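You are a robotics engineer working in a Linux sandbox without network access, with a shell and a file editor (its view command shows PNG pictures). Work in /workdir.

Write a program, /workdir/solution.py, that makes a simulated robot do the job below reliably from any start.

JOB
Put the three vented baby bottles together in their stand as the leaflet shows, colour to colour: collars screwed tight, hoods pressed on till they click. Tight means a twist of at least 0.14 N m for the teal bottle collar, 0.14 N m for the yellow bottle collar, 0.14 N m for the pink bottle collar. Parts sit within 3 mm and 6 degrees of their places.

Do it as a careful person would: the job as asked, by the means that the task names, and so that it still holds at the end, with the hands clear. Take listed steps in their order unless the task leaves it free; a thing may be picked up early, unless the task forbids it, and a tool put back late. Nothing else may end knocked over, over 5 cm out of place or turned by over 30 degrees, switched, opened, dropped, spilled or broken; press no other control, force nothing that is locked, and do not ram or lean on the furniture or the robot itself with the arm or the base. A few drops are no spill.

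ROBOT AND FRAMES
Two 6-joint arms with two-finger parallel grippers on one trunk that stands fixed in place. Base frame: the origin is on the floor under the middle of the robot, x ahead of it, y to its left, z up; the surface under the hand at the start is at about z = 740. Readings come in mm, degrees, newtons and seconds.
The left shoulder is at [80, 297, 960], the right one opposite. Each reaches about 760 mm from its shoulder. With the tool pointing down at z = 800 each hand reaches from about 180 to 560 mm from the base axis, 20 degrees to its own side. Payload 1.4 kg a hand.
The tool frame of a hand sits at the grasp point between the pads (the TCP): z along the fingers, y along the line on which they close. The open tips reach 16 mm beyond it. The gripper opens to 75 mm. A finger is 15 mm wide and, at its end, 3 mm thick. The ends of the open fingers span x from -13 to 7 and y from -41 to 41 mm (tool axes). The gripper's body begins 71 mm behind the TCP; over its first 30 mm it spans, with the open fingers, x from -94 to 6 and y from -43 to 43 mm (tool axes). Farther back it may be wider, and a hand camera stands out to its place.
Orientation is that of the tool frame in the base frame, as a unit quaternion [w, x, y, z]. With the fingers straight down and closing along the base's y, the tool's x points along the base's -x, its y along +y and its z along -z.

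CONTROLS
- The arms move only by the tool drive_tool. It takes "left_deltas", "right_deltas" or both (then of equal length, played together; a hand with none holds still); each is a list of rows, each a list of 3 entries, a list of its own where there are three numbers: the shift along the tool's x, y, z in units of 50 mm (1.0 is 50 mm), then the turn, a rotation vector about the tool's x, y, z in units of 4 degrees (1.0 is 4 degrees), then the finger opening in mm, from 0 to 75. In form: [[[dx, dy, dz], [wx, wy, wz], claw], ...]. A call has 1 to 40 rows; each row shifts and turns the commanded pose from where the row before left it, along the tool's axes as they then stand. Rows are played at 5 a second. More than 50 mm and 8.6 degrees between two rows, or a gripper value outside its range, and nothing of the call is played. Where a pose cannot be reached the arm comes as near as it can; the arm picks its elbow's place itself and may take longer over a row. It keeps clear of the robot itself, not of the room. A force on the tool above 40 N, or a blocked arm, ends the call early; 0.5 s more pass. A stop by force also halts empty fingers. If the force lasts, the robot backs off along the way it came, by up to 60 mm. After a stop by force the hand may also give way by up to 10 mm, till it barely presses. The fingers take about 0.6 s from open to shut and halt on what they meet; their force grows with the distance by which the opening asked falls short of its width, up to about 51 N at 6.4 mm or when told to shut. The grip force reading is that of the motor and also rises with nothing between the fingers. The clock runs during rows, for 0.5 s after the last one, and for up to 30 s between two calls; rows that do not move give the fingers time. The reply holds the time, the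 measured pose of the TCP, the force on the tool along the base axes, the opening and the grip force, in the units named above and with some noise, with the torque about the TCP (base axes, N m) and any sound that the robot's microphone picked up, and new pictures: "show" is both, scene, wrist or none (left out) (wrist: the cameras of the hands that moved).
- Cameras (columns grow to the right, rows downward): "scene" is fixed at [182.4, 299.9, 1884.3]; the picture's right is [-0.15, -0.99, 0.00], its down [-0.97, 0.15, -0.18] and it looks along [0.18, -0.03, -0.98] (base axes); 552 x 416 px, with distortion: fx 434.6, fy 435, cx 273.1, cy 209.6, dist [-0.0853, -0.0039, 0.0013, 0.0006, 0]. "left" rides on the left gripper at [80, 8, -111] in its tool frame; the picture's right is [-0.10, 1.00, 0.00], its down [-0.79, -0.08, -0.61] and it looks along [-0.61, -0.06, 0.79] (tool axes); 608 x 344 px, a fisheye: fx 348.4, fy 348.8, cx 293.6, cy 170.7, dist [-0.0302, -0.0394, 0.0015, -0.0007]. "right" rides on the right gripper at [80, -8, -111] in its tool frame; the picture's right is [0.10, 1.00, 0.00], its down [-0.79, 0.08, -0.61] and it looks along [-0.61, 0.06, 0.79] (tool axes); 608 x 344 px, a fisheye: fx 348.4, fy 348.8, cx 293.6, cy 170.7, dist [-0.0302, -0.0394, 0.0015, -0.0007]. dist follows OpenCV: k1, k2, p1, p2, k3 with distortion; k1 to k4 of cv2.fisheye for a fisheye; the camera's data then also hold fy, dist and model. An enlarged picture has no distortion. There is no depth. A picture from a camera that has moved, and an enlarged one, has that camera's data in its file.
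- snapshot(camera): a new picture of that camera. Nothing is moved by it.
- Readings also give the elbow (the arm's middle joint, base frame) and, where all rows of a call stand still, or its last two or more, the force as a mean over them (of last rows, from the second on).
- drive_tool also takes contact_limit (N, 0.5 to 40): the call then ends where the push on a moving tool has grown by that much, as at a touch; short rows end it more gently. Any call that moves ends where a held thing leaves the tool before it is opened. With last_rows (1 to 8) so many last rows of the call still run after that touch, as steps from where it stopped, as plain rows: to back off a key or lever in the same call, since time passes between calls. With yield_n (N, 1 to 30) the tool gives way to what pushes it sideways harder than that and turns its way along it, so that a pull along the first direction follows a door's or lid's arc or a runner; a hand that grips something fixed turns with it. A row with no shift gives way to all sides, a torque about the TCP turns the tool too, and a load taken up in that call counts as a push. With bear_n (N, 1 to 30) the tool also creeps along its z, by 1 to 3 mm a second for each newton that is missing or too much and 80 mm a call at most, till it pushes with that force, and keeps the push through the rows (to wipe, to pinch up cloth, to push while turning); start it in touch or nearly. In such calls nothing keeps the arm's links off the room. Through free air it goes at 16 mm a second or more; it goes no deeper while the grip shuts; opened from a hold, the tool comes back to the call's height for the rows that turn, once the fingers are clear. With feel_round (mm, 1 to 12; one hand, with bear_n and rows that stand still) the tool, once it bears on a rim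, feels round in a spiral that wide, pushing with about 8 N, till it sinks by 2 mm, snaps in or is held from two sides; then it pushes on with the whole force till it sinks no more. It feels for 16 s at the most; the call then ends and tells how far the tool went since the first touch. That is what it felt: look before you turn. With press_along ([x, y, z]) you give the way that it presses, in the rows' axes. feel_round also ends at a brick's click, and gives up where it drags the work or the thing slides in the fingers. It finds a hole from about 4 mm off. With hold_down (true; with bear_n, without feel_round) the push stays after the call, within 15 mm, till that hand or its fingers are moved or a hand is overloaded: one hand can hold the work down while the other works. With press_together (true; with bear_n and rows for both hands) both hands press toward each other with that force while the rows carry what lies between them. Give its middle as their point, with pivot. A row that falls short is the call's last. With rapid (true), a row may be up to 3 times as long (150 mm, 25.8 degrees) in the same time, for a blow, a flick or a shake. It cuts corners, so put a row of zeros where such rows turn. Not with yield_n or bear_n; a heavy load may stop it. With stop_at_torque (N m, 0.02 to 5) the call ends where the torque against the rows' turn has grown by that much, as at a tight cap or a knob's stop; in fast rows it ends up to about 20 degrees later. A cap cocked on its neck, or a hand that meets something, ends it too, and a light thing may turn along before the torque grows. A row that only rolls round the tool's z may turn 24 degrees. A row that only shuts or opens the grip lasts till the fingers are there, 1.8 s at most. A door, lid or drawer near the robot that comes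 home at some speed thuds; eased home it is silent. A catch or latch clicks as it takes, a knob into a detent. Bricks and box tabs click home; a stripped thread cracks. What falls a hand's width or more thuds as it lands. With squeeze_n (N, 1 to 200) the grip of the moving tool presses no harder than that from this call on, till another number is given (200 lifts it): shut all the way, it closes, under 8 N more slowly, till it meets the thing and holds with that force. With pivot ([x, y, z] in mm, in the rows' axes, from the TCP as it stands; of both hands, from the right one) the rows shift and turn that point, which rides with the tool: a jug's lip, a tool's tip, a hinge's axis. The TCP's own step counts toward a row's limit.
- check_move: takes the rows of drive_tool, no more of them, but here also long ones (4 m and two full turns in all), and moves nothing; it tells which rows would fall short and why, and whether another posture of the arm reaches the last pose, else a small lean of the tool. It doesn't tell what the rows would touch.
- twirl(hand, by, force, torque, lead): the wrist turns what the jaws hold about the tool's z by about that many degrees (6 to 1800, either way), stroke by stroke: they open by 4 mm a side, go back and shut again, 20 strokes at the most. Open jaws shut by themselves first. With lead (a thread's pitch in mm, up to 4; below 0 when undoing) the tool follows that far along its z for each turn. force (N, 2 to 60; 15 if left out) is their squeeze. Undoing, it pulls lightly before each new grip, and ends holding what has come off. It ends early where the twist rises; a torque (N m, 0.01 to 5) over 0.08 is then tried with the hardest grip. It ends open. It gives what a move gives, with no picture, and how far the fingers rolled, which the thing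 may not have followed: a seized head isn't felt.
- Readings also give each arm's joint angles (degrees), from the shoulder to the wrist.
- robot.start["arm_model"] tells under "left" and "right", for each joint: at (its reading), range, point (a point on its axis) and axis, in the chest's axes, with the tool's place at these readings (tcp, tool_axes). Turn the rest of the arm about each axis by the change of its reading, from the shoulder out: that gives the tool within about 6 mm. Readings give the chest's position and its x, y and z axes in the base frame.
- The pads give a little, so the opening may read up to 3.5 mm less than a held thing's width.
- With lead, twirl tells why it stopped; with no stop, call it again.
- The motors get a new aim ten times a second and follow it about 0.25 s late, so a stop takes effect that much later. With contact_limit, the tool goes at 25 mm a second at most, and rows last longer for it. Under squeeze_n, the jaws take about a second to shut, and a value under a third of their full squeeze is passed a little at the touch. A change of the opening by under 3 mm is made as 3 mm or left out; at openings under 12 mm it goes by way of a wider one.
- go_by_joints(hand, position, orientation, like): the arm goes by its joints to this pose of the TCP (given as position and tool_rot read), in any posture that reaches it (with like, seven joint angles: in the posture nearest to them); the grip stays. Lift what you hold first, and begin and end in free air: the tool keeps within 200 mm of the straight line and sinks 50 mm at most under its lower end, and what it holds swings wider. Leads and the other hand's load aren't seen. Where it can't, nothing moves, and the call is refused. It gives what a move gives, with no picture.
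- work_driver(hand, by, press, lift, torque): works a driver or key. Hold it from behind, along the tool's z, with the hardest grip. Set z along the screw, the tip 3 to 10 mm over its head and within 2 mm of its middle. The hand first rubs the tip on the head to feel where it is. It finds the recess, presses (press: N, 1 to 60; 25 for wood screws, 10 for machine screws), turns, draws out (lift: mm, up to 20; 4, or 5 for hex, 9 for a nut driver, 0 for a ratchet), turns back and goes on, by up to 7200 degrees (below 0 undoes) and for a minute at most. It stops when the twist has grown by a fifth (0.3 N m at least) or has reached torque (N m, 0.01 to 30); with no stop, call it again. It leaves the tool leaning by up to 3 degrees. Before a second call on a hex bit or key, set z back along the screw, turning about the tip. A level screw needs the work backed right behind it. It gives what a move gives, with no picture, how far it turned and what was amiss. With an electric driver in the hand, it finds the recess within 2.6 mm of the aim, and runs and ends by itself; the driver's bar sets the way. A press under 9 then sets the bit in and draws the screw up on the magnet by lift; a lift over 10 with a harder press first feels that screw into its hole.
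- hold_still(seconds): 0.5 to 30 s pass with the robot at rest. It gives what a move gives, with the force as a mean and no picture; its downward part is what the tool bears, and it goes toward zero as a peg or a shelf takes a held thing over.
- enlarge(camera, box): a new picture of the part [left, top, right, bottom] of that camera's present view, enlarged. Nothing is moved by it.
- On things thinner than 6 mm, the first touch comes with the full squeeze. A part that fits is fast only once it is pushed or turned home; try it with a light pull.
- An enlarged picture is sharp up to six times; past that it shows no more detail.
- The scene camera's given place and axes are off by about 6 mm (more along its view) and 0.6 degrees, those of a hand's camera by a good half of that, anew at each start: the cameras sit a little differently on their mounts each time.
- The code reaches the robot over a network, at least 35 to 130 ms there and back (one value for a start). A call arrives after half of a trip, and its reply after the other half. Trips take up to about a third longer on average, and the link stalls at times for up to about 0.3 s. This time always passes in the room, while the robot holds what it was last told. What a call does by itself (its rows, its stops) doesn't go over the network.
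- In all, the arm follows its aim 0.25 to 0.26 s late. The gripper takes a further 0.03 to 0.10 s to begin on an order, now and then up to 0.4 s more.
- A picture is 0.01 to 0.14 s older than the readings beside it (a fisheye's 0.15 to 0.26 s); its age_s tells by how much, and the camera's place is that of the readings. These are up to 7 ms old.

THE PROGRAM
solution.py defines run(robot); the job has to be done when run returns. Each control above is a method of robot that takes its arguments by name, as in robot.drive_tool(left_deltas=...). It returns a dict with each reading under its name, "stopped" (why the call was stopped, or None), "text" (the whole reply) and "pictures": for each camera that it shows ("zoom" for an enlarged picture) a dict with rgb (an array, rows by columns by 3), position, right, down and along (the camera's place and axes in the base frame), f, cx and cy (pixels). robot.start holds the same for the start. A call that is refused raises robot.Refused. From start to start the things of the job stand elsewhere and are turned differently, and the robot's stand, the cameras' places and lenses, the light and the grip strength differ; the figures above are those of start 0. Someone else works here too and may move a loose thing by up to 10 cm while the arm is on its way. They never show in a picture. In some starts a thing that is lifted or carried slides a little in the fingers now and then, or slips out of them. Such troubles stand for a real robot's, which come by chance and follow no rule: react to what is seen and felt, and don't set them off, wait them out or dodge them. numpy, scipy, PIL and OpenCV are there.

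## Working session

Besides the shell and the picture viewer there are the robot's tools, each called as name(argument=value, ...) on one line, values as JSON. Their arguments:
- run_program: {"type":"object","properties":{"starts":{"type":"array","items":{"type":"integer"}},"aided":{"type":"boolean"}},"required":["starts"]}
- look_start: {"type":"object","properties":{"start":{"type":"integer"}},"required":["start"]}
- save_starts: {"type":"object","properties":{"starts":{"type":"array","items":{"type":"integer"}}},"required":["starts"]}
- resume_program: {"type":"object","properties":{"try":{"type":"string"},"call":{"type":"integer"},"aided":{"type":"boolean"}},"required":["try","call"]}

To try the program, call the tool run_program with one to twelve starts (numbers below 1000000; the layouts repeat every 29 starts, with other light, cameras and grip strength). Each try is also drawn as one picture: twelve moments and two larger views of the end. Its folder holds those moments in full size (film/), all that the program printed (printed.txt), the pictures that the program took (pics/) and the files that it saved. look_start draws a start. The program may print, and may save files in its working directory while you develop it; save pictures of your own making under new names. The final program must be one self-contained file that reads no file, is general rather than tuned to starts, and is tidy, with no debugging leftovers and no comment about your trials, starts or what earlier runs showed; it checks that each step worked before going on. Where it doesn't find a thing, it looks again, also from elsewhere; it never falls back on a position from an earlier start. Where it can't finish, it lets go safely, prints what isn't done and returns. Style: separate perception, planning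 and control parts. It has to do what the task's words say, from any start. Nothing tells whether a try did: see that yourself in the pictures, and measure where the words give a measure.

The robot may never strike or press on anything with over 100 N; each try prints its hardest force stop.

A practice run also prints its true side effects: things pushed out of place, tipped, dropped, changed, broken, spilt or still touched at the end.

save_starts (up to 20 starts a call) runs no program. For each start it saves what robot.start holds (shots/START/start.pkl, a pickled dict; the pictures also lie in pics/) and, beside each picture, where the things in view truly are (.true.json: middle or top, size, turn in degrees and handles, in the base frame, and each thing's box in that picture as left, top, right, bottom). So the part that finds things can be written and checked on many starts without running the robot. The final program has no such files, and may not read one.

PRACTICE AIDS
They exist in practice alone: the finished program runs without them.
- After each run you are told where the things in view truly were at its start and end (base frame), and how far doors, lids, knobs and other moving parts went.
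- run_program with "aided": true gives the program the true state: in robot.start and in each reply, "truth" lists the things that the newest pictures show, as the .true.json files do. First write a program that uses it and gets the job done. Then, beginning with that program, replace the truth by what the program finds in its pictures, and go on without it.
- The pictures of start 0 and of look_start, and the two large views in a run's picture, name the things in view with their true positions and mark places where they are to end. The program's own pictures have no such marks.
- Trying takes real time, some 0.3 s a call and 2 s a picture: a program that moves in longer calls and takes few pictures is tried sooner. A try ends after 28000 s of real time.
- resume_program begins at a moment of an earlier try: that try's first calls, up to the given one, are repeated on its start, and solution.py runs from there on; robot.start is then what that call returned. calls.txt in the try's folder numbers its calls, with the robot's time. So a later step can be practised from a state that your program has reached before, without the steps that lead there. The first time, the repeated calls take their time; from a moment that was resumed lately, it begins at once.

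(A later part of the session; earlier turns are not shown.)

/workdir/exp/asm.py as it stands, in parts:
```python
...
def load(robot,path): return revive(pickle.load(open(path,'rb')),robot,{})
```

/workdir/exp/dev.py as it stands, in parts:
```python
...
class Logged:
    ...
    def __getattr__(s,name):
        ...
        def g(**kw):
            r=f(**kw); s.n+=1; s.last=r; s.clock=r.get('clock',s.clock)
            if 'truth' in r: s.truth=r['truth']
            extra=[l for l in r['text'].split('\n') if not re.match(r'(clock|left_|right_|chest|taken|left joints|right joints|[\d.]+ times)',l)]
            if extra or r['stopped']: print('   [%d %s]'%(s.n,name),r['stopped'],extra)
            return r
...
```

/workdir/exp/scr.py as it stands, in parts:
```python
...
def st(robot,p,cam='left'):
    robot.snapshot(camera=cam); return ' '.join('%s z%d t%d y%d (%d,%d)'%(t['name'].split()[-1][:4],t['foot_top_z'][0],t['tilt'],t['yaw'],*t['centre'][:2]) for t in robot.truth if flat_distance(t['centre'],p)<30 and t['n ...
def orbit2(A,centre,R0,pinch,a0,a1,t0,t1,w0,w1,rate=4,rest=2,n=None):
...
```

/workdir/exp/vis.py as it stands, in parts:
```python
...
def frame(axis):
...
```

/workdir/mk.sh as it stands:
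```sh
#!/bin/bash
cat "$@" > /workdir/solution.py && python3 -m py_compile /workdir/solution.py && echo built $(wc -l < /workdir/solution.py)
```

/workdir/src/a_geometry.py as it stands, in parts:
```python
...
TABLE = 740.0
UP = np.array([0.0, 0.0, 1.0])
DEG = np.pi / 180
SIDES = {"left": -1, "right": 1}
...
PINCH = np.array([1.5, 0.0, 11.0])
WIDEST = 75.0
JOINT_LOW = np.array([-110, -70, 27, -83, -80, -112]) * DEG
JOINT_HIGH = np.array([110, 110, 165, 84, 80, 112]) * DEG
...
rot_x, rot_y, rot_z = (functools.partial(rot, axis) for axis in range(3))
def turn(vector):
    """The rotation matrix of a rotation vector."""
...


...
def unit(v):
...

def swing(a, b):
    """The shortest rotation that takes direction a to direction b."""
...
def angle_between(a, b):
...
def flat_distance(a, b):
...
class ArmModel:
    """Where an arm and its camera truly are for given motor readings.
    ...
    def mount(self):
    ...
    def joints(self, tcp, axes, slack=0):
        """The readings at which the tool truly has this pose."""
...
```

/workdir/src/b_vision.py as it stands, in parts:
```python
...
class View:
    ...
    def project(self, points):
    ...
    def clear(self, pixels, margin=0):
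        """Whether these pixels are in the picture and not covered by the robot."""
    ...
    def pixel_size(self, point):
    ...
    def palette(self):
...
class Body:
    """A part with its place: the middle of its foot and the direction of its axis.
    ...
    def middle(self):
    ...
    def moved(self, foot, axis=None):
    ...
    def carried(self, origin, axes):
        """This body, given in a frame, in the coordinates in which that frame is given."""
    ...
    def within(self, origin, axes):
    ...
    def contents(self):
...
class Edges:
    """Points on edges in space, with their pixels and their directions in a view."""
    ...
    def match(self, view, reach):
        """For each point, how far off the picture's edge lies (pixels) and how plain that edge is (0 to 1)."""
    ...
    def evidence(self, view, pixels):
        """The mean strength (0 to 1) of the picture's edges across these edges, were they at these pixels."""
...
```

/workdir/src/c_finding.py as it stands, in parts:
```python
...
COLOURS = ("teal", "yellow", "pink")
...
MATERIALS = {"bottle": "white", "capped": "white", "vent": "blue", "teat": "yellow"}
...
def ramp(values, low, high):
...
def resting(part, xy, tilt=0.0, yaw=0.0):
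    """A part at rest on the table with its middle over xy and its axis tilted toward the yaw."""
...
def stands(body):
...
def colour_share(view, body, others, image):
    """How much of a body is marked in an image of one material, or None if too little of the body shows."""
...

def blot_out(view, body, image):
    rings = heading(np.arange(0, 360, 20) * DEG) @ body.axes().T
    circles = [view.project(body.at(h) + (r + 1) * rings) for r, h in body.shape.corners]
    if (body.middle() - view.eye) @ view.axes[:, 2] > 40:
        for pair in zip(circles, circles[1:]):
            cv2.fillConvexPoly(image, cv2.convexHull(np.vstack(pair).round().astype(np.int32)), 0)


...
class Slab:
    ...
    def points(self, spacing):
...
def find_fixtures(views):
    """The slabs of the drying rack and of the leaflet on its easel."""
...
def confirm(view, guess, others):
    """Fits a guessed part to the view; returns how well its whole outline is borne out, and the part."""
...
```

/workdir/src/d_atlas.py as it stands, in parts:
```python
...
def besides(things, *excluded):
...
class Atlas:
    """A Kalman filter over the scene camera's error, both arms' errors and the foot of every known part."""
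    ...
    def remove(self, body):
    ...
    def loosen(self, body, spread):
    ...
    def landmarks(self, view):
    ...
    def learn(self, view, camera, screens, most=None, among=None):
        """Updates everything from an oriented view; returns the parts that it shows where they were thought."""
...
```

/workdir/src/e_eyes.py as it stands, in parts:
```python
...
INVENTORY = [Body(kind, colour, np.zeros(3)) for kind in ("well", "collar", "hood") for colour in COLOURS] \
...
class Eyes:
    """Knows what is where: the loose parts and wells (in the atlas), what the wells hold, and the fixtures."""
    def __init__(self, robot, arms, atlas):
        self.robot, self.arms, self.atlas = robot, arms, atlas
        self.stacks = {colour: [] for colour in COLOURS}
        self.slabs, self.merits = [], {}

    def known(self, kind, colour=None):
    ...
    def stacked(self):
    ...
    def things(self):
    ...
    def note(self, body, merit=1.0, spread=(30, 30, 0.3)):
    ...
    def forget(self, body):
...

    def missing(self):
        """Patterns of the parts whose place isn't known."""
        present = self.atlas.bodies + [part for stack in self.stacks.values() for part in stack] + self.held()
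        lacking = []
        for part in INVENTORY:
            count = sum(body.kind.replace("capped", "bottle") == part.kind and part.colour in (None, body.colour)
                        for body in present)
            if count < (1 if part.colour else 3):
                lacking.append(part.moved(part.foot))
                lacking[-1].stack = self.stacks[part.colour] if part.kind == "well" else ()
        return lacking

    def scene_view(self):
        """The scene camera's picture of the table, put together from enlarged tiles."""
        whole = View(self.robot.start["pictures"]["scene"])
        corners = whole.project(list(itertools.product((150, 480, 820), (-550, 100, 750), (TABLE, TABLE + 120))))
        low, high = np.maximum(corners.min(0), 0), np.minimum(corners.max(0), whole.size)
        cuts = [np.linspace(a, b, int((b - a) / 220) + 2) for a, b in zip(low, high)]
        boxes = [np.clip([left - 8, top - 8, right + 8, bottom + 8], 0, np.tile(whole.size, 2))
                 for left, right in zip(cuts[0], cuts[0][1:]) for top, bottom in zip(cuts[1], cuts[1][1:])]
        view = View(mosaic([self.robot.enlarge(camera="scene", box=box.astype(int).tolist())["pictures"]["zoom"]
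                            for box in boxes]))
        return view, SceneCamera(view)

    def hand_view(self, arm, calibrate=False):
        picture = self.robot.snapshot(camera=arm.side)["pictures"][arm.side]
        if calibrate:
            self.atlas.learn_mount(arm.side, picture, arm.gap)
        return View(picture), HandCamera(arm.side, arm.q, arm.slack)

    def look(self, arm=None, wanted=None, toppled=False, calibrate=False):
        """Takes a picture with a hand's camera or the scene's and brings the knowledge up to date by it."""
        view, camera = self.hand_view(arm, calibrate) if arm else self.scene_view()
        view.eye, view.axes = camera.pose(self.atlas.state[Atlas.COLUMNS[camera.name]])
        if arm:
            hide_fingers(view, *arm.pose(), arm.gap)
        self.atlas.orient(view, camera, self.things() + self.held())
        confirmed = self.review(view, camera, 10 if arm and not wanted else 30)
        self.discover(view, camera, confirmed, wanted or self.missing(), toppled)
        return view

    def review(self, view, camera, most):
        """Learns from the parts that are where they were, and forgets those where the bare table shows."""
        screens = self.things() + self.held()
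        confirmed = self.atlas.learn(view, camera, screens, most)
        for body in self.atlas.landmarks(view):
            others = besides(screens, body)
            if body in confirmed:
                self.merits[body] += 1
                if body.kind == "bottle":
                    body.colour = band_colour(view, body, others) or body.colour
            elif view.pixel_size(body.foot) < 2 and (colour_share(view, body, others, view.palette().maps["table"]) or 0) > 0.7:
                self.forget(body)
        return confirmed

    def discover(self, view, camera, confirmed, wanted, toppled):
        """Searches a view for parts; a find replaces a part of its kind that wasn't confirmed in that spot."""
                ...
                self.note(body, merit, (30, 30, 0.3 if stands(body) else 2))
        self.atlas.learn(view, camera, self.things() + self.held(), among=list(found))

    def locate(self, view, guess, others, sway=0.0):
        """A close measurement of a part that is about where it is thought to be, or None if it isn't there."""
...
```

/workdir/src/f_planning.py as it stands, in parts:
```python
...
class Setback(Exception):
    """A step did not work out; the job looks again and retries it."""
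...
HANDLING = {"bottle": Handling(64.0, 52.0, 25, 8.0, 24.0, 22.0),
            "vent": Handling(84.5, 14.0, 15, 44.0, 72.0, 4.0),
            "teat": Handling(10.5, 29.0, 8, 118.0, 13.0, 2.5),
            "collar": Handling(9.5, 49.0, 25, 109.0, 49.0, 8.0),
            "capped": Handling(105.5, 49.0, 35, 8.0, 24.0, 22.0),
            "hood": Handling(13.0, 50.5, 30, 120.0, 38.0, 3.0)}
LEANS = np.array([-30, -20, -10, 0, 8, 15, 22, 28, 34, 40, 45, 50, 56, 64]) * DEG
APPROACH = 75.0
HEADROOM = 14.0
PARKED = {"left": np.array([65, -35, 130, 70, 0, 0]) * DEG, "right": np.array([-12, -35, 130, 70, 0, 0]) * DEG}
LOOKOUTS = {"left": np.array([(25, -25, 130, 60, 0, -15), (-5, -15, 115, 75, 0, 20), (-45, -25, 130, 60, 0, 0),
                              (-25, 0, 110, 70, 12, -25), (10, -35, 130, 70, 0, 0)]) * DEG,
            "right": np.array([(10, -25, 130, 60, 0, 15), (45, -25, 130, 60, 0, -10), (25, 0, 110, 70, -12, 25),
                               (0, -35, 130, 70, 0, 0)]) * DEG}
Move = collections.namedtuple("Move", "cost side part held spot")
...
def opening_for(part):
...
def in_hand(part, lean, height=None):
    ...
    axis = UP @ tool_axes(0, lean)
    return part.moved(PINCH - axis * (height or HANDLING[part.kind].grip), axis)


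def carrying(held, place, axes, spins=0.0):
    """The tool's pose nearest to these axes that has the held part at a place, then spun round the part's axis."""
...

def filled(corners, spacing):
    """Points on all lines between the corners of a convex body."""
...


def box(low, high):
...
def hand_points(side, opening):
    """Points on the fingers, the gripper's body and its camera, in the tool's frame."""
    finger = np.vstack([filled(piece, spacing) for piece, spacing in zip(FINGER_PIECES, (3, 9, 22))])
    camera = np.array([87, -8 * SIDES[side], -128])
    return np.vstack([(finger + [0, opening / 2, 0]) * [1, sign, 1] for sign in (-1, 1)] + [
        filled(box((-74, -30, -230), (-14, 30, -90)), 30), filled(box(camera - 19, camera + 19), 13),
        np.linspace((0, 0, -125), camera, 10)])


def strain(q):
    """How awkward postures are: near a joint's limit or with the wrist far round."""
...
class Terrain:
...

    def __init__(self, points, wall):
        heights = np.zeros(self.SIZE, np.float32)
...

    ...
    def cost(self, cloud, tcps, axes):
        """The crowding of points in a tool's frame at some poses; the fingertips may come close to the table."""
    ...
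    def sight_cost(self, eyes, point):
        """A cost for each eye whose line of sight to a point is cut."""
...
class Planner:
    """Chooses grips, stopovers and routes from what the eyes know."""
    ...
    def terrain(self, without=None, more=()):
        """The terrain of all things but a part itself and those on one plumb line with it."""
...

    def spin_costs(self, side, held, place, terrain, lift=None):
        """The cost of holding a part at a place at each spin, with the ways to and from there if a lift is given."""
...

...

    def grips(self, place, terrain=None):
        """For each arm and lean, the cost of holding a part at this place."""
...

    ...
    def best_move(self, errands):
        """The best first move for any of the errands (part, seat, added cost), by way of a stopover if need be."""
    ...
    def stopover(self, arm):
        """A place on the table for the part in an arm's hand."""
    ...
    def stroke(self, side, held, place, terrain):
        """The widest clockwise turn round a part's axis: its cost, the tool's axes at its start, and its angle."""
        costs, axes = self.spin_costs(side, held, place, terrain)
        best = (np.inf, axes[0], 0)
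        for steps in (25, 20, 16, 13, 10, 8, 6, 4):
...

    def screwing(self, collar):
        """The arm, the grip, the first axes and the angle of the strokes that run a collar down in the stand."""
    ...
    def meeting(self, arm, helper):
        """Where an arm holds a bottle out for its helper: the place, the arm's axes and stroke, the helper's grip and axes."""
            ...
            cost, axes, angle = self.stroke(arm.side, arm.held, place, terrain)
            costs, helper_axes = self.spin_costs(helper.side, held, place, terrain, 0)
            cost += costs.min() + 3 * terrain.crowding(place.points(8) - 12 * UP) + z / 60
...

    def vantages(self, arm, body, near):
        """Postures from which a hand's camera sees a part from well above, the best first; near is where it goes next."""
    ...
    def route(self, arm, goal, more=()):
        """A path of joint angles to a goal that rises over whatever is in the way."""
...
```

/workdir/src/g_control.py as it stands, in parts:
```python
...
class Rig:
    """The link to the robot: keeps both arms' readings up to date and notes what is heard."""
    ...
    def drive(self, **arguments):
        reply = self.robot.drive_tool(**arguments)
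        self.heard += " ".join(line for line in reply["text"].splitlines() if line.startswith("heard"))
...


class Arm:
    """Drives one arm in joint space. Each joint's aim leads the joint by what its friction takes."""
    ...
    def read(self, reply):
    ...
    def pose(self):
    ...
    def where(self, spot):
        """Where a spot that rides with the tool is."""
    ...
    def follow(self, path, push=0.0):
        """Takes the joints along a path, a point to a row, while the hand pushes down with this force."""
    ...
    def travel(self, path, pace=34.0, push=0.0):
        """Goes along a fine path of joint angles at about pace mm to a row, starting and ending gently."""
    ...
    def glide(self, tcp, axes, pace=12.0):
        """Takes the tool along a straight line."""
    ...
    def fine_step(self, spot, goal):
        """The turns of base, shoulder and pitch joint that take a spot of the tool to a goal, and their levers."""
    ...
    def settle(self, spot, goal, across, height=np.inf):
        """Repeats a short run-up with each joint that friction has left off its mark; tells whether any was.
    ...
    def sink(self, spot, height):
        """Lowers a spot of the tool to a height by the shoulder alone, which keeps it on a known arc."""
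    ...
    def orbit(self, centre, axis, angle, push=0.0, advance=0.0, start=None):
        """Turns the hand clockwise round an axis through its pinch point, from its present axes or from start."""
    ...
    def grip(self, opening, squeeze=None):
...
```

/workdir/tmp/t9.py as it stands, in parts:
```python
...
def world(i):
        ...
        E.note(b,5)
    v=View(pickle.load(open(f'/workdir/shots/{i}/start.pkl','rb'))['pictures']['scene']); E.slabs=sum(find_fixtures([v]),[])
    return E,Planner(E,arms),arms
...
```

View /workdir/tmp/m.png

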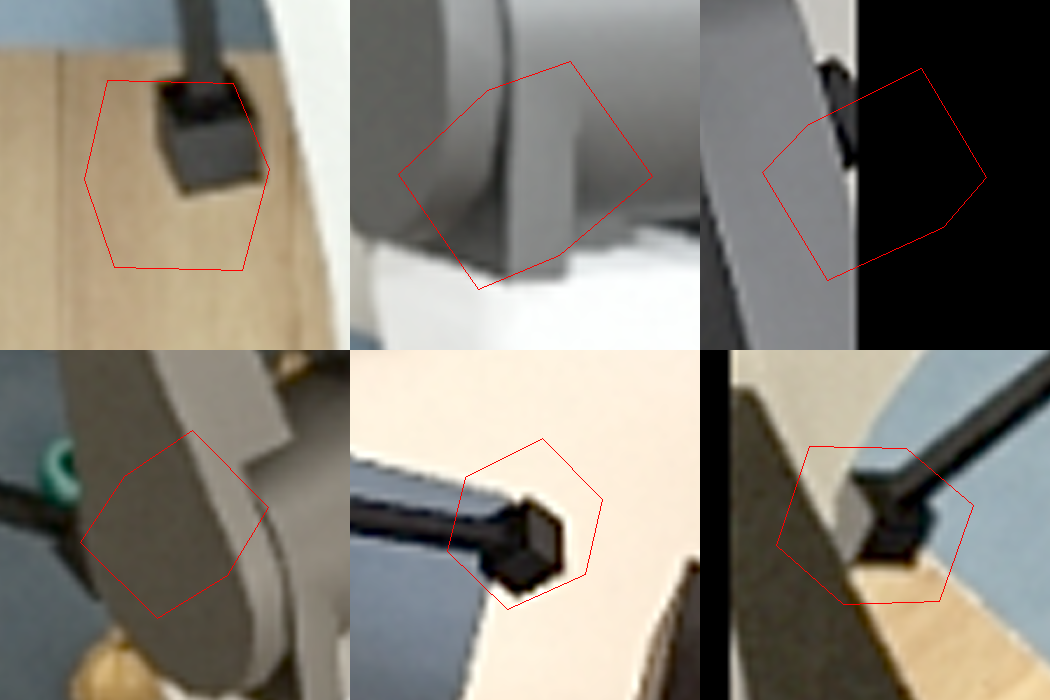

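```bash
cd /workdir && python3 - <<'E'
p='/workdir/src/f_planning.py'; s=open(p).read()
s=s.replace("LEANS = np.array([-30, -20, -10, 0, 8, 15, 22, 28, 34, 40, 45, 50, 56, 64]) * DEG","LEANS = np.array([-30, -20, -10, 0, 8, 15, 22, 28, 34, 40, 45, 49, 52, 55, 64]) * DEG")
s=s.replace('''    return part.moved(PINCH - axis * (height or HANDLING[part.kind].grip), axis)
''','''    height = height or HANDLING[part.kind].grip + 2 * ramp(lean, 35 * DEG, 52 * DEG)
    return part.moved(PINCH - axis * height, axis)
''')
s=s.replace('''    camera = np.array([87, -8 * SIDES[side], -128])
''','''    camera = np.array([87, -8 * SIDES[side], -124])
''').replace('''filled(box((-74, -30, -230), (-14, 30, -90)), 30), filled(box(camera - 19, camera + 19), 13),''','''filled(box((-74, -30, -230), (-14, 30, -90)), 30), camera + filled(box([-12] * 3, [12] * 3), 12) @ rot_y(38 * DEG),''')
a=s.index('    def spin_costs('); b=s.index('    def grips(')
s=s[:a]+'''    def spin_costs(self, side, held, place, terrain, and_ways=True):
        """The cost of holding a part at a place at each spin, and of the ways to and from there."""
        model, cloud = self.arms[side].model, hand_points(side, opening_for(held))
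        tcps, axes = carrying(held, place, np.eye(3), self.SPINS)
        poses = np.array([tcps + way_out(place, axes)] + [tcps - k * APPROACH * axes[..., 2] for k in (0, 0.4, 1)]
                         if and_ways else [tcps])
        costs = strain(model.joints(poses, axes)).max(0)
        fit = np.isfinite(costs)
        if fit.any():
            costs[fit] += terrain.cost(cloud, poses[:, fit], axes[fit]).max(0)
            costs[fit] += terrain.sight_cost(poses[-1, fit] + axes[fit] @ model.mount()[0], place.at(HANDLING[held.kind].grip))
        return costs, axes

    def stance(self, side, held, place, terrain=None):
        """The least cost of having a held part at a place, and the tool's axes for it."""
        costs, axes = self.spin_costs(side, held, place, terrain or self.terrain(place))
        return costs.min(), axes[costs.argmin()]

'''+s[b:]
s=s.replace('''def filled(corners''','''def way_out(place, axes):
    """The shift that takes a part clear of the table or of what it sits in."""
    if place.foot[2] < TABLE + 4 or place.axis[2] < 0.9:
        return HEADROOM * UP - 20 * axes[..., 2]
    return (HEADROOM + HANDLING[place.kind].entry) * UP


def filled(corners''')
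s=s.replace("costs, axes = self.spin_costs(side, held, place, terrain)\n        best = (np.inf","costs, axes = self.spin_costs(side, held, place, terrain, and_ways=False)\n        best = (np.inf")
s=s.replace("self.spin_costs(helper.side, held, place, terrain, 0)","self.spin_costs(helper.side, held, place, terrain)")
open(p,'w').write(s)

p='/workdir/src/e_eyes.py'; s=open(p).read()
s=s.replace('''        self.slabs, self.merits = [], {}
''','''        self.inventory = list(INVENTORY)
        self.slabs, self.merits, self.confirmed = [], {}, []
''')
s=s.replace('''INVENTORY = [Body(kind, colour, np.zeros(3)) for kind in ("well", "collar", "hood") for colour in COLOURS] \\
    + [Body(kind, None, np.zeros(3)) for kind in ("bottle", "vent", "teat")]
''','''INVENTORY = [(kind, colour) for kind in ("well", "collar", "hood") for colour in COLOURS] \\
    + [(kind, None) for kind in ("bottle", "vent", "teat")] * 3
''')
a=s.index('    def missing('); b=s.index('    def scene_view(')
s=s[:a]+'''    def patterns(self, entries):
        return [Body(kind, colour, np.zeros(3), stack=self.stacks[colour] if kind == "well" else ())
                for kind, colour in dict.fromkeys(entries)]

    def missing(self):
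        """Patterns of the parts whose place isn't known."""
        present = self.atlas.bodies + [part for stack in self.stacks.values() for part in stack] + self.held()
        return self.patterns((kind, colour) for kind, colour in self.inventory if self.inventory.count((kind, colour))
                             > sum(body.kind == kind and colour in (None, body.colour) for body in present))

    def unite(self, colour):
        """From now on a bottle and what is screwed onto it count as one part."""
        for entry in (("bottle", None), ("vent", None), ("teat", None), ("collar", colour)):
            self.inventory.remove(entry)
        self.inventory.append(("capped", colour))
        self.stacks[colour][:] = [Body("capped", colour, self.stacks[colour][0].foot)]

'''+s[b:]
s=s.replace('''        confirmed = self.review(view, camera, 10 if arm and not wanted else 30)
        self.discover(view, camera, confirmed, wanted or self.missing(), toppled)
        return view
''','''        self.confirmed = self.review(view, camera, 10 if arm and not survey else 30)
        self.discover(view, camera, self.confirmed, self.patterns(self.inventory) if survey else self.missing(), toppled)
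        return view
''').replace("def look(self, arm=None, wanted=None, toppled=False, calibrate=False):","def look(self, arm=None, survey=False, toppled=False):").replace("self.hand_view(arm, calibrate) if arm","self.hand_view(arm, survey) if arm")
s=s.replace("def hand_view(self, arm, calibrate=False):","def hand_view(self, arm, calibrate):")
s=s.replace('''            if body in confirmed:
                self.merits[body] += 1
''','''            if body in confirmed and not miscoloured(view, body, others):
                self.merits[body] += 1
''').replace('''            elif view.pixel_size(body.foot) < 2 and (colour_share(view, body, others, view.palette().maps["table"]) or 0) > 0.7:
                self.forget(body)
        return confirmed
''','''            elif body in confirmed or (colour_share(view, body, others, view.palette().maps["table"]) or 0) > 0.7:
                self.forget(body)
        return [body for body in confirmed if body in self.merits]
''')
s=s.replace('''        self.atlas.learn(view, camera, self.things() + self.held(), among=list(found))
''','''        self.confirmed += self.atlas.learn(view, camera, self.things() + self.held(), among=list(found))
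''')
a=s.index('    def locate(')
s=s[:a]+'''    def locate(self, view, guess, sway=0.0, besides_it=()):
        """A close measurement of a part that is about where it is thought to be, or None if it isn't there."""
        others = [thing for thing in (*self.things(), *self.held(), *besides_it)
                  if not (isinstance(thing, Body) and thing.kind == guess.kind and np.allclose(thing.foot, guess.foot, atol=9))]
        _, guess = confirm(view, guess, others)
        fit = Fit(view, guess, others, (3, 3, 2), sway)
        return fit.body if fit.quality > 0.5 and fit.count >= 25 else None

    def refit_held(self, view, arm):
        """Measures how the part sits in the fingers, allowing that it has slid or swung; tells whether it could."""
        tcp, axes = arm.pose()
        others, known = self.things(), arm.held.carried(tcp, axes)
        best = Fit(view, known, others, (2, 2, 2), 1.5 * DEG)
        if best.quality < 0.7:
            pinch, guesses = tcp + axes @ PINCH, []
            shifts = np.array(list(itertools.product(np.arange(-9, 9.1), [0], np.arange(-9, 14.1)))) @ axes.T
            for angle in np.arange(-30, 31, 5) * DEG:
                swung = known.within(pinch, np.eye(3)).carried(pinch, turn(angle * axes[:, 1]))
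                edges = Edges.of(view, swung, others, 8)
                if len(edges) >= 10:
                    merits = edges.evidence(view, view.project(edges.points + shifts[:, None]))
                    guesses.append((merits.max(), swung.moved(swung.foot + shifts[merits.argmax()])))
            for _, guess in sorted(guesses, key=lambda pair: -pair[0])[:3]:
                fit = Fit(view, guess, others, (2, 2, 2), 3 * DEG)
                best = fit if fit.quality > best.quality + 0.1 else best
        if best.quality > 0.35:
            arm.held = best.body.within(tcp, axes)
        return best.quality > 0.35
'''
open(p,'w').write(s)

p='/workdir/src/c_finding.py'; s=open(p).read()
s=s.replace('''def blot_out(''','''def miscoloured(view, body, others):
    """Whether a coloured part plainly has one of the other colours."""
    return body.kind not in MATERIALS and any((colour_share(view, body, others, view.palette().maps[colour]) or 0) > 0.6
                                              for colour in besides(COLOURS, body.colour))


def blot_out(''')
open(p,'w').write(s)
E
cat > src/h_job.py <<'E'


# ======================================================================================
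# Control, part 2: the skills. Each checks its outcome and raises Setback if it failed.
# ======================================================================================

class Hands:
    RUN_DOWN = 570 * DEG
    SCREW_PUSH = 11.0
    TIGHT = 0.55
    SCREWED_SEAT = 104.0

    def __init__(self, rig, eyes, planner):
        self.rig, self.arms, self.eyes, self.planner = rig, rig.arms, eyes, planner
        self.last_handled = None

    def other(self, arm):
        return self.arms["left" if arm.side == "right" else "right"]

    def go(self, arm, goal, more=()):
        arm.travel(self.planner.route(arm, goal, more))

    def park(self, arm):
        if np.abs(arm.q - PARKED[arm.side]).max() > 5 * DEG:
            self.go(arm, PARKED[arm.side])

    def use(self, side):
        self.park(self.other(self.arms[side]))
        return self.arms[side]

    def inspect(self, arm, landmark, near):
        """Makes sure from well above that a loose part or a well is still where it was."""
        self.last_handled = arm, landmark
        for q in self.planner.vantages(arm, landmark, near)[:5:4]:
            self.go(arm, q)
            view = self.eyes.look(arm)
            if landmark in self.eyes.confirmed or landmark not in self.eyes.merits:
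                break
        if landmark not in self.eyes.confirmed:
            for body in self.eyes.known("well") if landmark.kind == "well" else [landmark]:
                self.eyes.forget(body)
            raise Setback(f"the {landmark} is not where it was")

    def reach_for(self, arm, part, held, axes):
        """Brings the open fingers round a part; returns the part as measured on the way."""
        tcp, axes = carrying(held, part, axes)
        arm.grip(opening_for(part))
        self.go(arm, arm.model.joints(tcp - APPROACH * axes[:, 2], axes))
        view = self.eyes.look(arm)
        seen = self.eyes.locate(view, part, 0 if stands(part) else 4 * DEG)
        if seen is None:
            self.eyes.forget(part)
            raise Setback(f"the {part} is not to be seen in front of the hand")
        tcp, axes = carrying(held, seen, axes)
        arm.glide(tcp + 2 * UP, axes)
        arm.settle(PINCH, tcp + axes @ PINCH, 1.8, 1.5)
        return seen

    def close_on(self, arm, part):
        how = HANDLING[part.kind]
        arm.grip(how.width + 7)
        arm.grip(0, how.squeeze)
        if not self.grips(arm, part):
            raise Setback(f"the fingers missed the {part}")

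    def grips(self, arm, part):
        return arm.claw == 0 and 0.55 * HANDLING[part.kind].width < arm.gap < HANDLING[part.kind].width + 5

    def leave(self, arm, part):
        """Opens the fingers and draws them back along themselves."""
        arm.grip(opening_for(part))
        arm.held = None
        tcp, axes = arm.pose()
        arm.glide(tcp - APPROACH * axes[:, 2] + 2 * UP, axes)

    def pick(self, move, well=None):
        """Picks up a loose part, or the top one out of a well."""
        arm, part = self.use(move.side), move.part
        _, axes = self.planner.stance(arm.side, move.held, part)
        self.inspect(arm, well or part, arm.model.joints(*carrying(move.held, part, axes)))
        part = well.contents()[-1] if well else part
        if part.colour != move.held.colour:
            raise Setback(f"the {move.held} has turned out to be {part.colour}")
        seen = self.reach_for(arm, part, move.held, self.planner.stance(arm.side, move.held, part)[1])
        self.close_on(arm, part)
        tcp, axes = arm.pose()
        held = seen.within(tcp, axes)
        centring = swing(held.axis, unit(held.axis * [1, 0, 1]))
        arm.held = held.moved((held.at((PINCH - held.foot) @ held.axis) - centring @ held.axis * ((PINCH - held.foot) @ held.axis))
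                              * [1, 0, 1], centring @ held.axis)
        if well:
            well.stack.pop()
        self.eyes.forget(part)
        arm.glide(tcp + way_out(part, axes), axes)
        return arm

    def put_down(self, arm, spot):
        """Stands the held part on the table."""
        _, axes = self.planner.stance(arm.side, arm.held, spot)
        for height in (70, 14):
            tcp, axes = carrying(arm.held, spot.moved(spot.foot + height * UP), axes)
            if height == 70:
                self.go(arm, arm.model.joints(tcp, axes))
            else:
                arm.glide(tcp, axes)
            self.eyes.refit_held(self.eyes.look(arm), arm)
        arm.glide(*carrying(arm.held, spot.moved(spot.foot - 2.5 * UP), axes), pace=5)
        part = spot.moved(np.r_[arm.where(arm.held.foot)[:2], spot.foot[2]])
        self.last_handled = arm, part
        self.leave(arm, part)
        self.eyes.note(part, 3, (2, 2, 0.3))

    def sight_seat(self, arm, well, seat):
        """Measures the held part and its seat in one picture; returns the seat."""
        view = self.eyes.look(arm)
        if not self.eyes.refit_held(view, arm):
            raise Setback(f"the {arm.held} is not to be seen in the fingers")
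        base = (well.contents() or [well])[0]
        seen = self.eyes.locate(view, base)
        if seen:
            return seat.moved(seen.at(HANDLING[seat.kind].seat - (base.foot - well.foot)[2]))
        if well not in self.eyes.merits or well.stack:
            raise Setback(f"the {base} is not to be seen under the hand")
        return seat.moved(well.at(HANDLING[seat.kind].seat))

    def insert(self, arm, well):
        """Sets the held part into a well, or onto what the well holds."""
        how = HANDLING[arm.held.kind]
        seat = arm.held.moved(well.at(how.seat), UP)
        _, axes = self.planner.stance(arm.side, arm.held, seat)
        self.inspect(arm, well, arm.model.joints(*carrying(arm.held, seat, axes)))
        seat = seat.moved(well.at(how.seat))
        tcp, axes = carrying(arm.held, seat, self.planner.stance(arm.side, arm.held, seat)[1])
        self.go(arm, arm.model.joints(tcp + way_out(seat, axes), axes))
        seat = self.sight_seat(arm, well, seat)
        for _ in range(4):
            if self.lower(arm, well, seat, axes) and (seat.kind != "hood" or self.press_home(arm)):
                break
        else:
            if seat.kind == "hood":
                raise Setback(f"the {seat} doesn't click")
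        self.leave(arm, seat)
        self.eyes.atlas.loosen(well, (1, 1, 0)) if well in self.eyes.merits else None
        self.check_seated(arm, well, seat)

    def lower(self, arm, well, seat, axes):
        """Lines the held part up over its seat and lets it down; tells whether it has gone all the way."""
        how = HANDLING[seat.kind]
        entering = 68.0 if seat.kind == "vent" else 0.0
        arm.glide(*carrying(arm.held, seat.moved(seat.at(how.narrow + 9)), axes), pace=8)
        for _ in range(2):
            seat = self.sight_seat(arm, well, seat)
            if not arm.settle(arm.held.at(entering), seat.at(entering + how.narrow), 1.5 if how.narrow > 20 else 0.6):
                break
        if how.narrow > 20:
            arm.sink(arm.held.foot, seat.foot[2] + how.narrow - 5)
            arm.glide(*carrying(arm.held, seat.moved(seat.at(-3)), axes), pace=6)
        else:
            arm.sink(arm.held.foot, seat.foot[2] - 4)
        return arm.where(arm.held.foot)[2] - seat.foot[2] < 1.0 + 0.3 * how.narrow

    def press_home(self, arm):
        """Pushes the held hood down harder and harder until it clicks."""
        q, self.rig.heard = arm.q, ""
        arm.grip(0, 42)
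        for force in (12, 18, 23, 27, 31, 34):
            arm.follow([q, q], push=[force - 3, force])
            if "snap" in self.rig.heard:
                break
        arm.follow([arm.q] * 3, push=[0.6 * force, 0.25 * force, 0])
        return "snap" in self.rig.heard

    def check_seated(self, arm, well, seat):
        """Looks whether a part that was let go sits as it should; if not, it counts as loose again."""
        self.last_handled = arm, seat
        well.stack.append(seat.moved(HANDLING[seat.kind].seat * UP))
        view = self.eyes.look(arm)
        seen = self.eyes.locate(view, seat, 4 * DEG)
        base = self.eyes.locate(view, well.contents()[0] if len(well.stack) > 1 else well)
        if seen and base:
            seat = seat.moved(base.at(HANDLING[seat.kind].seat - (well.stack[0].foot[2] if len(well.stack) > 1 else 0)))
        spot = HANDLING[seat.kind].grip
        if seen is None or np.linalg.norm(seen.at(spot) - seat.at(spot)) > 3.5 or angle_between(seen.axis, UP) > 6 * DEG:
            well.stack.pop()
            if seen:
                self.eyes.note(seen, 3, (2, 2, 2))
            raise Setback(f"the {seat} doesn't sit right")

    def run_down(self, well):
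        """Screws a collar down its bottle's neck in the stand, stroke by stroke."""
        collar = well.contents()[-1]
        side, held, axes, stroke = self.planner.screwing(collar)
        arm = self.use(side)
        self.inspect(arm, well, arm.model.joints(*carrying(held, collar, axes)))
        collar = self.reach_for(arm, well.contents()[-1], held, axes)
        top, bottom = collar.at(HANDLING["collar"].grip), well.at(self.SCREWED_SEAT + HANDLING["collar"].grip)
        strokes = int(np.ceil(self.RUN_DOWN / stroke))
        for k in range(strokes):
            self.close_on(arm, collar)
            centre = np.r_[top[:2], max(top[2] - 5 * k / strokes, bottom[2])]
            arm.orbit(centre, UP, stroke, self.SCREW_PUSH, 5 / strokes, axes)
            arm.follow([arm.q] * 2)
            if k + 1 < strokes:
                arm.grip(opening_for(collar))
                centre[2] = max(centre[2] - 5 / strokes, bottom[2])
                arm.orbit(centre, UP, -stroke, start=rot_z(-stroke) @ axes)
                arm.settle(PINCH, centre, 2.0, 2.0)
        self.leave(arm, collar)
        view = self.eyes.look(arm)
        bottle = self.eyes.locate(view, well.contents()[0])
        seen = self.eyes.locate(view, collar.moved(collar.at(-3)), 2 * DEG)
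        if not (bottle and seen):
            raise Setback(f"the {collar} is not to be seen on its bottle")
        well.stack[-1].foot = well.stack[0].foot + (seen.foot - bottle.foot) * UP
        if well.stack[-1].foot[2] > self.SCREWED_SEAT + 2.5:
            raise Setback(f"the {collar} hasn't gone down its thread")
        self.eyes.unite(well.colour)

    def tighten(self, arm):
        """Has the other hand hold the bottle, and turns the collar until it stops hard."""
        helper = self.other(arm)
        place, axes, stroke, held, helper_axes = self.planner.meeting(arm, helper)
        self.go(arm, arm.model.joints(*carrying(arm.held, place, axes)))
        self.eyes.refit_held(self.eyes.look(arm), arm)
        tcp, axes = arm.pose()
        bottle, hand = arm.held.carried(tcp, axes), tcp + hand_points(arm.side, WIDEST) @ axes.T
        goal, helper_axes = carrying(held, bottle, helper_axes)
        helper.grip(WIDEST)
        self.go(helper, helper.model.joints(goal - APPROACH * helper_axes[:, 2], helper_axes), [hand, bottle.points(2.5)])
        helper.glide(goal, helper_axes)
        helper.settle(PINCH, goal + helper_axes @ PINCH, 2.5, 2.5)
        try:
            helper.grip(59)
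            helper.grip(0, 40)
            if not self.grips(helper, bottle):
                raise Setback(f"the second hand missed the {bottle}")
            arm.grip(0, 42)
            return self.turn_to_stop(arm, bottle.axis, stroke)
        finally:
            if self.grips(arm, bottle):
                self.leave(helper, bottle.moved(bottle.foot))
                self.go(helper, PARKED[helper.side], [hand, bottle.points(2.5)])
            elif self.grips(helper, bottle):
                arm.held, helper.held = None, bottle.within(*helper.pose())

    def turn_to_stop(self, arm, axis, stroke):
        centre, start = arm.where(PINCH), arm.pose()[1]
        for _ in range(5):
            for angle in np.arange(0, stroke, 5 * DEG):
                arm.orbit(centre, axis, 5 * DEG, start=turn(-angle * axis) @ start)
                if arm.moment @ axis > self.TIGHT:
                    arm.follow([arm.q] * 2)
                    return
            arm.grip(66)
            arm.orbit(centre, axis, -stroke, start=turn(-stroke * axis) @ start)
            arm.settle(PINCH, centre, 2.0, 2.0)
            self.close_on(arm, arm.held)
        raise Setback(f"the collar of the {arm.held} doesn't come tight")

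    def recover(self):
        """After a setback: notes what has left the fingers, and takes the hands up and away from the things."""
        for arm in self.arms.values():
            if arm.held and not self.grips(arm, arm.held):
                self.last_handled = arm, resting(arm.held, arm.where(PINCH)[:2])
                arm.held = None
            if not arm.held:
                arm.grip(max(arm.claw, min(arm.gap + 18, WIDEST)))
            if arm.where(PINCH)[2] < 930:
                arm.travel(np.clip(arm.q + np.linspace(0, 9, 4)[1:, None] * Planner.RAISE, JOINT_LOW, JOINT_HIGH), pace=14)


# ======================================================================================
# The job: the leaflet's steps in their order, each for all three bottles.
# ======================================================================================

class Job:
    STEPS = ("bottle", "vent", "teat", "collar", "hood")
    PATIENCE = 14

    def __init__(self, robot):
        atlas = Atlas()
        self.rig = Rig(robot, atlas.models)
        self.eyes = Eyes(robot, self.rig.arms, atlas)
        self.planner = Planner(self.eyes, self.rig.arms)
        self.hands = Hands(self.rig, self.eyes, self.planner)
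        self.tight = set()

    def done(self, step, colour):
        kinds = [part.kind for part in self.eyes.stacks[colour]]
        if step == "collar":
            return "capped" in kinds and colour in self.tight
        return step in kinds or step != "hood" and ("capped", colour) in self.eyes.inventory

    def carry_out(self):
        self.survey()
        for step in self.STEPS:
            setbacks = 0
            while setbacks < self.PATIENCE and not all(self.done(step, colour) for colour in COLOURS):
                try:
                    self.advance(step)
                except Setback as setback:
                    setbacks += 1
                    print(f"Trying again: {setback}.")
                    self.hands.recover()
            if setbacks == self.PATIENCE:
                return

    def survey(self):
        for arm in self.rig.arms.values():
            arm.travel(np.linspace(arm.q, PARKED[arm.side], 9))
        views = [self.eyes.look(survey=True)]
        self.eyes.slabs = sum(find_fixtures(views), [])
        for arm in self.rig.arms.values():
            for q in LOOKOUTS[arm.side]:
                arm.travel(np.linspace(arm.q, q, 9))
                views.append(self.eyes.look(arm, survey=True))
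            arm.travel(np.linspace(arm.q, PARKED[arm.side], 9))
        self.eyes.slabs = sum(find_fixtures(views), [])

    def lookouts(self):
        """Cameras and postures for a search: first round the part last handled, then all over the table."""
        if self.hands.last_handled:
            arm, part = self.hands.last_handled
            for q in self.planner.vantages(arm, part, arm.q)[:25:12]:
                yield arm, q
        yield None, None
        for arm in self.rig.arms.values():
            for q in LOOKOUTS[arm.side]:
                yield arm, q

    def search(self):
        for arm, q in self.lookouts():
            if not self.eyes.missing():
                return
            if arm:
                self.hands.go(self.hands.use(arm.side), q)
            else:
                for arm_in_the_way in self.rig.arms.values():
                    self.hands.park(arm_in_the_way)
            self.eyes.look(arm, toppled=True)

    def advance(self, step):
        """Does the next thing that this step of the leaflet needs."""
        if self.eyes.missing():
            self.search()
        wells = [self.eyes.well(colour) for colour in COLOURS if not self.done(step, colour)]
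        if None in wells:
            raise Setback("the stand is not to be seen")
        wells.sort(key=lambda well: -well.foot[0])
        for arm in self.rig.arms.values():
            if arm.held:
                return self.deliver(arm, [well for well in wells if arm.held.colour in (None, well.colour)])
        for well in wells:
            top = well.stack[-1].kind if well.stack else None
            if step == "collar" and top == "collar":
                return self.hands.run_down(well)
            if step == "collar" and top == "capped":
                grips = self.planner.grips(well.contents()[-1])
                return self.hands.pick(self.planner.move(well.contents()[-1], grips, grips), well)
        self.fetch(step, wells)

    def candidates(self, kind, well, count):
        if kind == "bottle":
            self.name_bottles()
        return self.eyes.known(kind, well.colour)[:1] if kind not in ("vent", "teat") else self.eyes.known(kind)[:count]

    def name_bottles(self):
        """Gives the last bottle the colour that is left over, and looks again at those whose band wasn't seen."""
        bottles = self.eyes.known("bottle")
        named = {body.colour for body in bottles + self.eyes.stacked() if body.kind == "bottle"}
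        nameless = [body for body in bottles if not body.colour]
        if len(nameless) == 1 and len(set(COLOURS) - named) == 1:
            nameless[0].colour, = set(COLOURS) - named
        elif nameless and set(COLOURS) - named:
            arm = self.hands.use("left" if nameless[0].foot[1] > 0 else "right")
            self.hands.inspect(arm, nameless[0], arm.q)
            raise Setback("a bottle's colour wasn't known")

    def fetch(self, step, wells):
        errands, homes = [], {}
        for rank, well in enumerate(wells):
            kind = "capped" if step == "collar" and not well.stack else step
            seat = Body(kind, None if kind in ("vent", "teat") else well.colour, well.at(HANDLING[kind].seat))
            errands += [(part, seat, 3 * rank) for part in self.candidates(kind, well, len(wells))]
            homes[seat] = well
        if not errands:
            raise Setback(f"no {step} is to be seen")
        move, seat = self.planner.best_move(errands)
        arm = self.hands.pick(move)
        if move.spot:
            self.hands.put_down(arm, move.spot)
        else:
            self.deliver(arm, [homes[seat]])

    def deliver(self, arm, wells):
        """Takes the part in a hand to one of these wells, or failing that stands it on the table."""
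        if arm.held.kind == "capped" and arm.held.colour not in self.tight:
            self.hands.tighten(arm)
            self.tight.add(arm.held.colour)
        for well in wells:
            seat = arm.held.moved(well.at(HANDLING[arm.held.kind].seat), UP)
            if self.planner.stance(arm.side, arm.held, seat)[0] < 60:
                return self.hands.insert(arm, well)
        self.hands.put_down(arm, self.planner.stopover(arm))

    def stand_back(self):
        for arm in self.rig.arms.values():
            if arm.held:
                self.hands.put_down(arm, self.planner.stopover(arm))
            self.hands.park(arm)

    def report(self):
        undone = [f"{colour} {step}" for step in self.STEPS for colour in COLOURS if not self.done(step, colour)]
        print("Not done: " + ", ".join(undone) + "." if undone else "All three bottles are put together.")


def run(robot):
    job = Job(robot)
    for phase in (job.carry_out, job.stand_back):
        try:
            phase()
        except (Setback, robot.Refused) as trouble:
            print(f"Stopping: {trouble}.")
    job.report()
E
cat > exp/trace.py <<'E'


# ---- development tracing (not part of the final program)
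import pickle, time, re, traceback, os
np.set_printoptions(precision=1,suppress=True,linewidth=200)
_LOG=open('log.txt','w'); _S=dict(n=0,clock=0,truth=None,depth=0,pic=0)
def log(*a): print('#%d %.0fs'%(_S['n'],_S['clock']),' '*_S['depth'],*a,file=_LOG,flush=True)
class Logged:
    def __init__(s,robot): s.r=robot; s.start=robot.start; s.Refused=robot.Refused
    def __getattr__(s,name):
        f=getattr(s.r,name)
        def g(**kw):
            r=f(**kw); _S['n']+=1; _S['clock']=r.get('clock',_S['clock'])
            if r.get('truth') and name!='drive_tool': _S['truth']=r['truth']
            extra=[l for l in r['text'].split('\n') if l and not re.match(r'(clock|left_|right_|chest|taken|left joints|right joints|[\d.]+ times)',l)]
            if extra or r['stopped']: log('[%s]'%name,extra)
            return r
        return g
def tnear(p,r=40):
    return ' | '.join('%s %s t%d z%s'%(t['name'].split()[-1],np.array(t['centre']).astype(int),t['tilt'],t['foot_top_z'][0]) for t in _S['truth'] or [] if flat_distance(t['centre'],p)<r)
def overlay(view,bodies,name,scale=1.0):
    im=cv2.resize(view.rgb[...,::-1],None,fx=scale,fy=scale,interpolation=cv2.INTER_CUBIC).copy()
    for b in bodies:
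        try: px=Edges.of(view,b,[o for o in bodies if o is not b]).pixels
        except Exception: continue
        for u in px: cv2.circle(im,tuple(np.round(((u+.5)*scale-.5)*16).astype(int)),9,(0,0,255),-1,cv2.LINE_AA,4)
    cv2.imwrite(name,im)
def desc(x):
    if isinstance(x,Body): return '%s@%s'%(x,x.foot)+('' if abs(x.axis[2])>.9999 else ' ax%s'%(x.axis/DEG))
    if isinstance(x,Arm): return x.side
    if isinstance(x,Move): return 'Move(%.0f %s %s lean%.0f %s)'%(x.cost,x.side,desc(x.part),np.arccos(-x.held.axis[2])/DEG,desc(x.spot) if x.spot else '')
    return '' if isinstance(x,(View,np.ndarray)) else str(x)
def wrap(cls,name,before=None,after=None,nest=False):
    f=getattr(cls,name)
    def g(self,*a,**k):
        if before: before(self,*a,**k)
        _S['depth']+=nest
        try: r=f(self,*a,**k)
        finally: _S['depth']-=nest
        if after: after(self,r,*a,**k)
        return r
    setattr(cls,name,g)
for _n in ('pick','put_down','insert','run_down','tighten','recover'): wrap(Hands,_n,lambda s,*a,_n=_n:log(_n.upper(),*map(desc,a)),nest=True)
wrap(Job,'search',lambda s:log('SEARCH',s.eyes.missing()),lambda s,r:log('searched; missing',s.eyes.missing()),True)
wrap(Job,'survey',after=lambda s,r:log('SURVEY',[(b,int(s.eyes.merits[b])) for b in s.eyes.atlas.bodies if s.eyes.merits[b]<3],'missing',s.eyes.missing(),'slabs',[x.frame[0] for x in s.eyes.slabs[::4]],'shift',[m.errors[ArmModel.SHIFT] for m in s.eyes.atlas.models.values()]))
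_fits=[]
wrap(Fit,'__init__',after=lambda s,r,*a,**k:_fits.append(s) or _fits.__delitem__(slice(0,-8)))
def _look(s,view,arm=None,**k):
    _S['pic']=_S['n']; overlay(view,s.atlas.landmarks(view)[:12]+s.stacked()+s.held(),'v%04d.jpg'%_S['n'])
wrap(Eyes,'look',after=_look)
def _loc(s,r,view,guess,*a,**k):
    f=_fits[-1]; log('locate',guess,'q%.2f n%d'%(f.quality,f.count),'d',f.body.foot-guess.foot,*(['ax',f.body.axis[:2]/DEG] if abs(f.body.axis[2])<.99999 else []),'' if r else 'FAILED')
    if not r: overlay(view,[f.body],'f%04d.jpg'%_S['n'],1.5)
wrap(Eyes,'locate',after=_loc)
def _ref0(s,view,arm): _S['held']=arm.held; _fits.clear()
def _ref(s,r,view,arm): log('held q',np.array([f.quality*100 for f in _fits]).astype(int),'d',arm.held.middle()-_S['held'].middle(),'ang %.1f'%(angle_between(arm.held.axis,_S['held'].axis)/DEG),'' if r else 'FAILED')
wrap(Eyes,'refit_held',_ref0,_ref)
wrap(Eyes,'forget',lambda s,b:b in s.merits and s.merits[b]>0 and _S['clock']>45 and log('forget',desc(b)))
wrap(Eyes,'note',lambda s,b,*a:_S['clock']>45 and log('note',desc(b),a[:1]))
wrap(Arm,'settle',lambda s,*a:_S.update(n0=_S['n']),lambda s,r,spot,goal,*a:r and log('settle x%d'%(_S['n']-_S['n0']),'step mm',np.prod(s.fine_step(spot,goal),0)[Arm.FINE]))
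wrap(Hands,'close_on',after=lambda s,r,arm,part:log('gap',arm.gap))
wrap(Hands,'lower',after=lambda s,r,arm,well,seat,axes:log('lowered',r,'foot-seat',arm.where(arm.held.foot)-seat.foot,'F',arm.force))
wrap(Hands,'press_home',after=lambda s,r,arm:log('pressed',r))
wrap(Arm,'orbit',after=lambda s,r,centre,axis,angle,*a,**k:log('orbit %.0f'%(angle/DEG),'off',s.where(PINCH)-centre,'M %.2f'%(s.moment@axis),'F',s.force))
_cs=Hands.check_seated
def _check(s,arm,well,seat):
    try: _cs(s,arm,well,seat)
    finally: log('truth:',tnear(seat.foot))
Hands.check_seated=_check
_print=print
def _p(*a): log('>>>',*a); _print(*a)
class Pick(pickle.Pickler):
    def reducer_override(s,o):
        if isinstance(o,Shape): return (str,('SHAPE',))
        if type(o).__module__==Job.__module__ and not isinstance(o,type):
            return (dict,(),None,None,iter([('__cls',type(o).__name__),('__vars',[(k,[*v.items()] if k=='merits' else v) for k,v in vars(o).items() if k!='robot'])]))
        return NotImplemented
def revive(o,robot,memo):
    if id(o) in memo: return memo[id(o)]
    if isinstance(o,dict) and '__cls' in o:
        c=globals()[o['__cls']]; x=memo[id(o)]=c.__new__(c)
        for k,v in o['__vars']: v=revive(v,robot,memo); setattr(x,k,dict(v) if k=='merits' else v)
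        if c is Body: x.shape=SHAPES[x.kind]
        elif c in (Rig,Eyes): x.robot=robot
        return x
    if isinstance(o,dict): x=memo[id(o)]={}; x.update({k:revive(v,robot,memo) for k,v in o.items()}); return x
    if isinstance(o,list): x=memo[id(o)]=[]; x.extend(revive(v,robot,memo) for v in o); return x
    if type(o) is tuple: return tuple(revive(v,robot,memo) for v in o)
    return o
def _ck(s,step):
    Pick(open('ck%04d.pkl'%_S['n'],'wb')).dump(s); log('== advance',step,'cpu %.0f'%time.process_time())
    if step==STOP_AT: raise KeyboardInterrupt
wrap(Job,'advance',_ck)
RESUME=STOP_AT=None
if os.path.exists('/workdir/exp/options.py'): exec(open('/workdir/exp/options.py').read())
def run(robot):
    global print
    robot=Logged(robot); job=Job(robot)
    if RESUME:
        raw=pickle.load(open(RESUME,'rb')); job=revive(raw,robot,{}); job.survey=lambda:None; _S['n']=int(RESUME[-8:-4])
        robot.start=pickle.load(open(os.path.dirname(RESUME)+'/start.pkl','rb'))
    pickle.dump(dict(pictures=dict(scene=robot.start['pictures']['scene'])),open('start.pkl','wb'))
    print=lambda *a,**k: _print(*a,**k) if k else _p(*a)
    for phase in (job.carry_out,job.stand_back):
        try: phase()
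        except (Setback,robot.Refused) as trouble: print('Stopping:',trouble)
        except KeyboardInterrupt: break
        except Exception: print(traceback.format_exc()[-900:]); break
    job.report()
E
echo 'STOP_AT="teat"' > exp/options.py
cat > dev.sh <<'E'
#!/bin/bash
cd /workdir && ./mk.sh src/[a-z]_*.py exp/trace.py
E
chmod +x dev.sh; ./dev.sh; OMP_NUM_THREADS=1 python3 tmp/t9.py 1 6 18 | sed 's/M[0-9]*@[^ ]*\//M/g'
```

```text
built 2092
1 8s bL15:0 bL15:0 bL15:0 vL8:1 vL15:1 vL55:19 tR40:1 tL10:2 tR30:11 cL28:1 Sl8/150 M150 cL15:0 Sl15/150 M150 cR15:1 Sl15/150 M150 hR40:2 hR28:1 hR22:1
6 8s bL8:0 bL8:0 bL15:0 vL15:0 vL22:0 vL28:1 tR22:0 tR15:1 tR52:5 cR22:0 Sl8/150 M120 cR34:1 Sl8/150 M150 cR15:0 Sl15/150 M150 hL22:0 hR22:0 hR15:0
18 7s bL40:2 bL34:1 bL28:1 vL45:2 vL40:1 vL34:1 tL40:1 tL34:1 tL28:1 cL34:5 Sl34/78 M120 cL34:4 Sl28/78 M120 cR55:13 Sl45/48 M96 hL49:3 hL40:5 hL52:4
```

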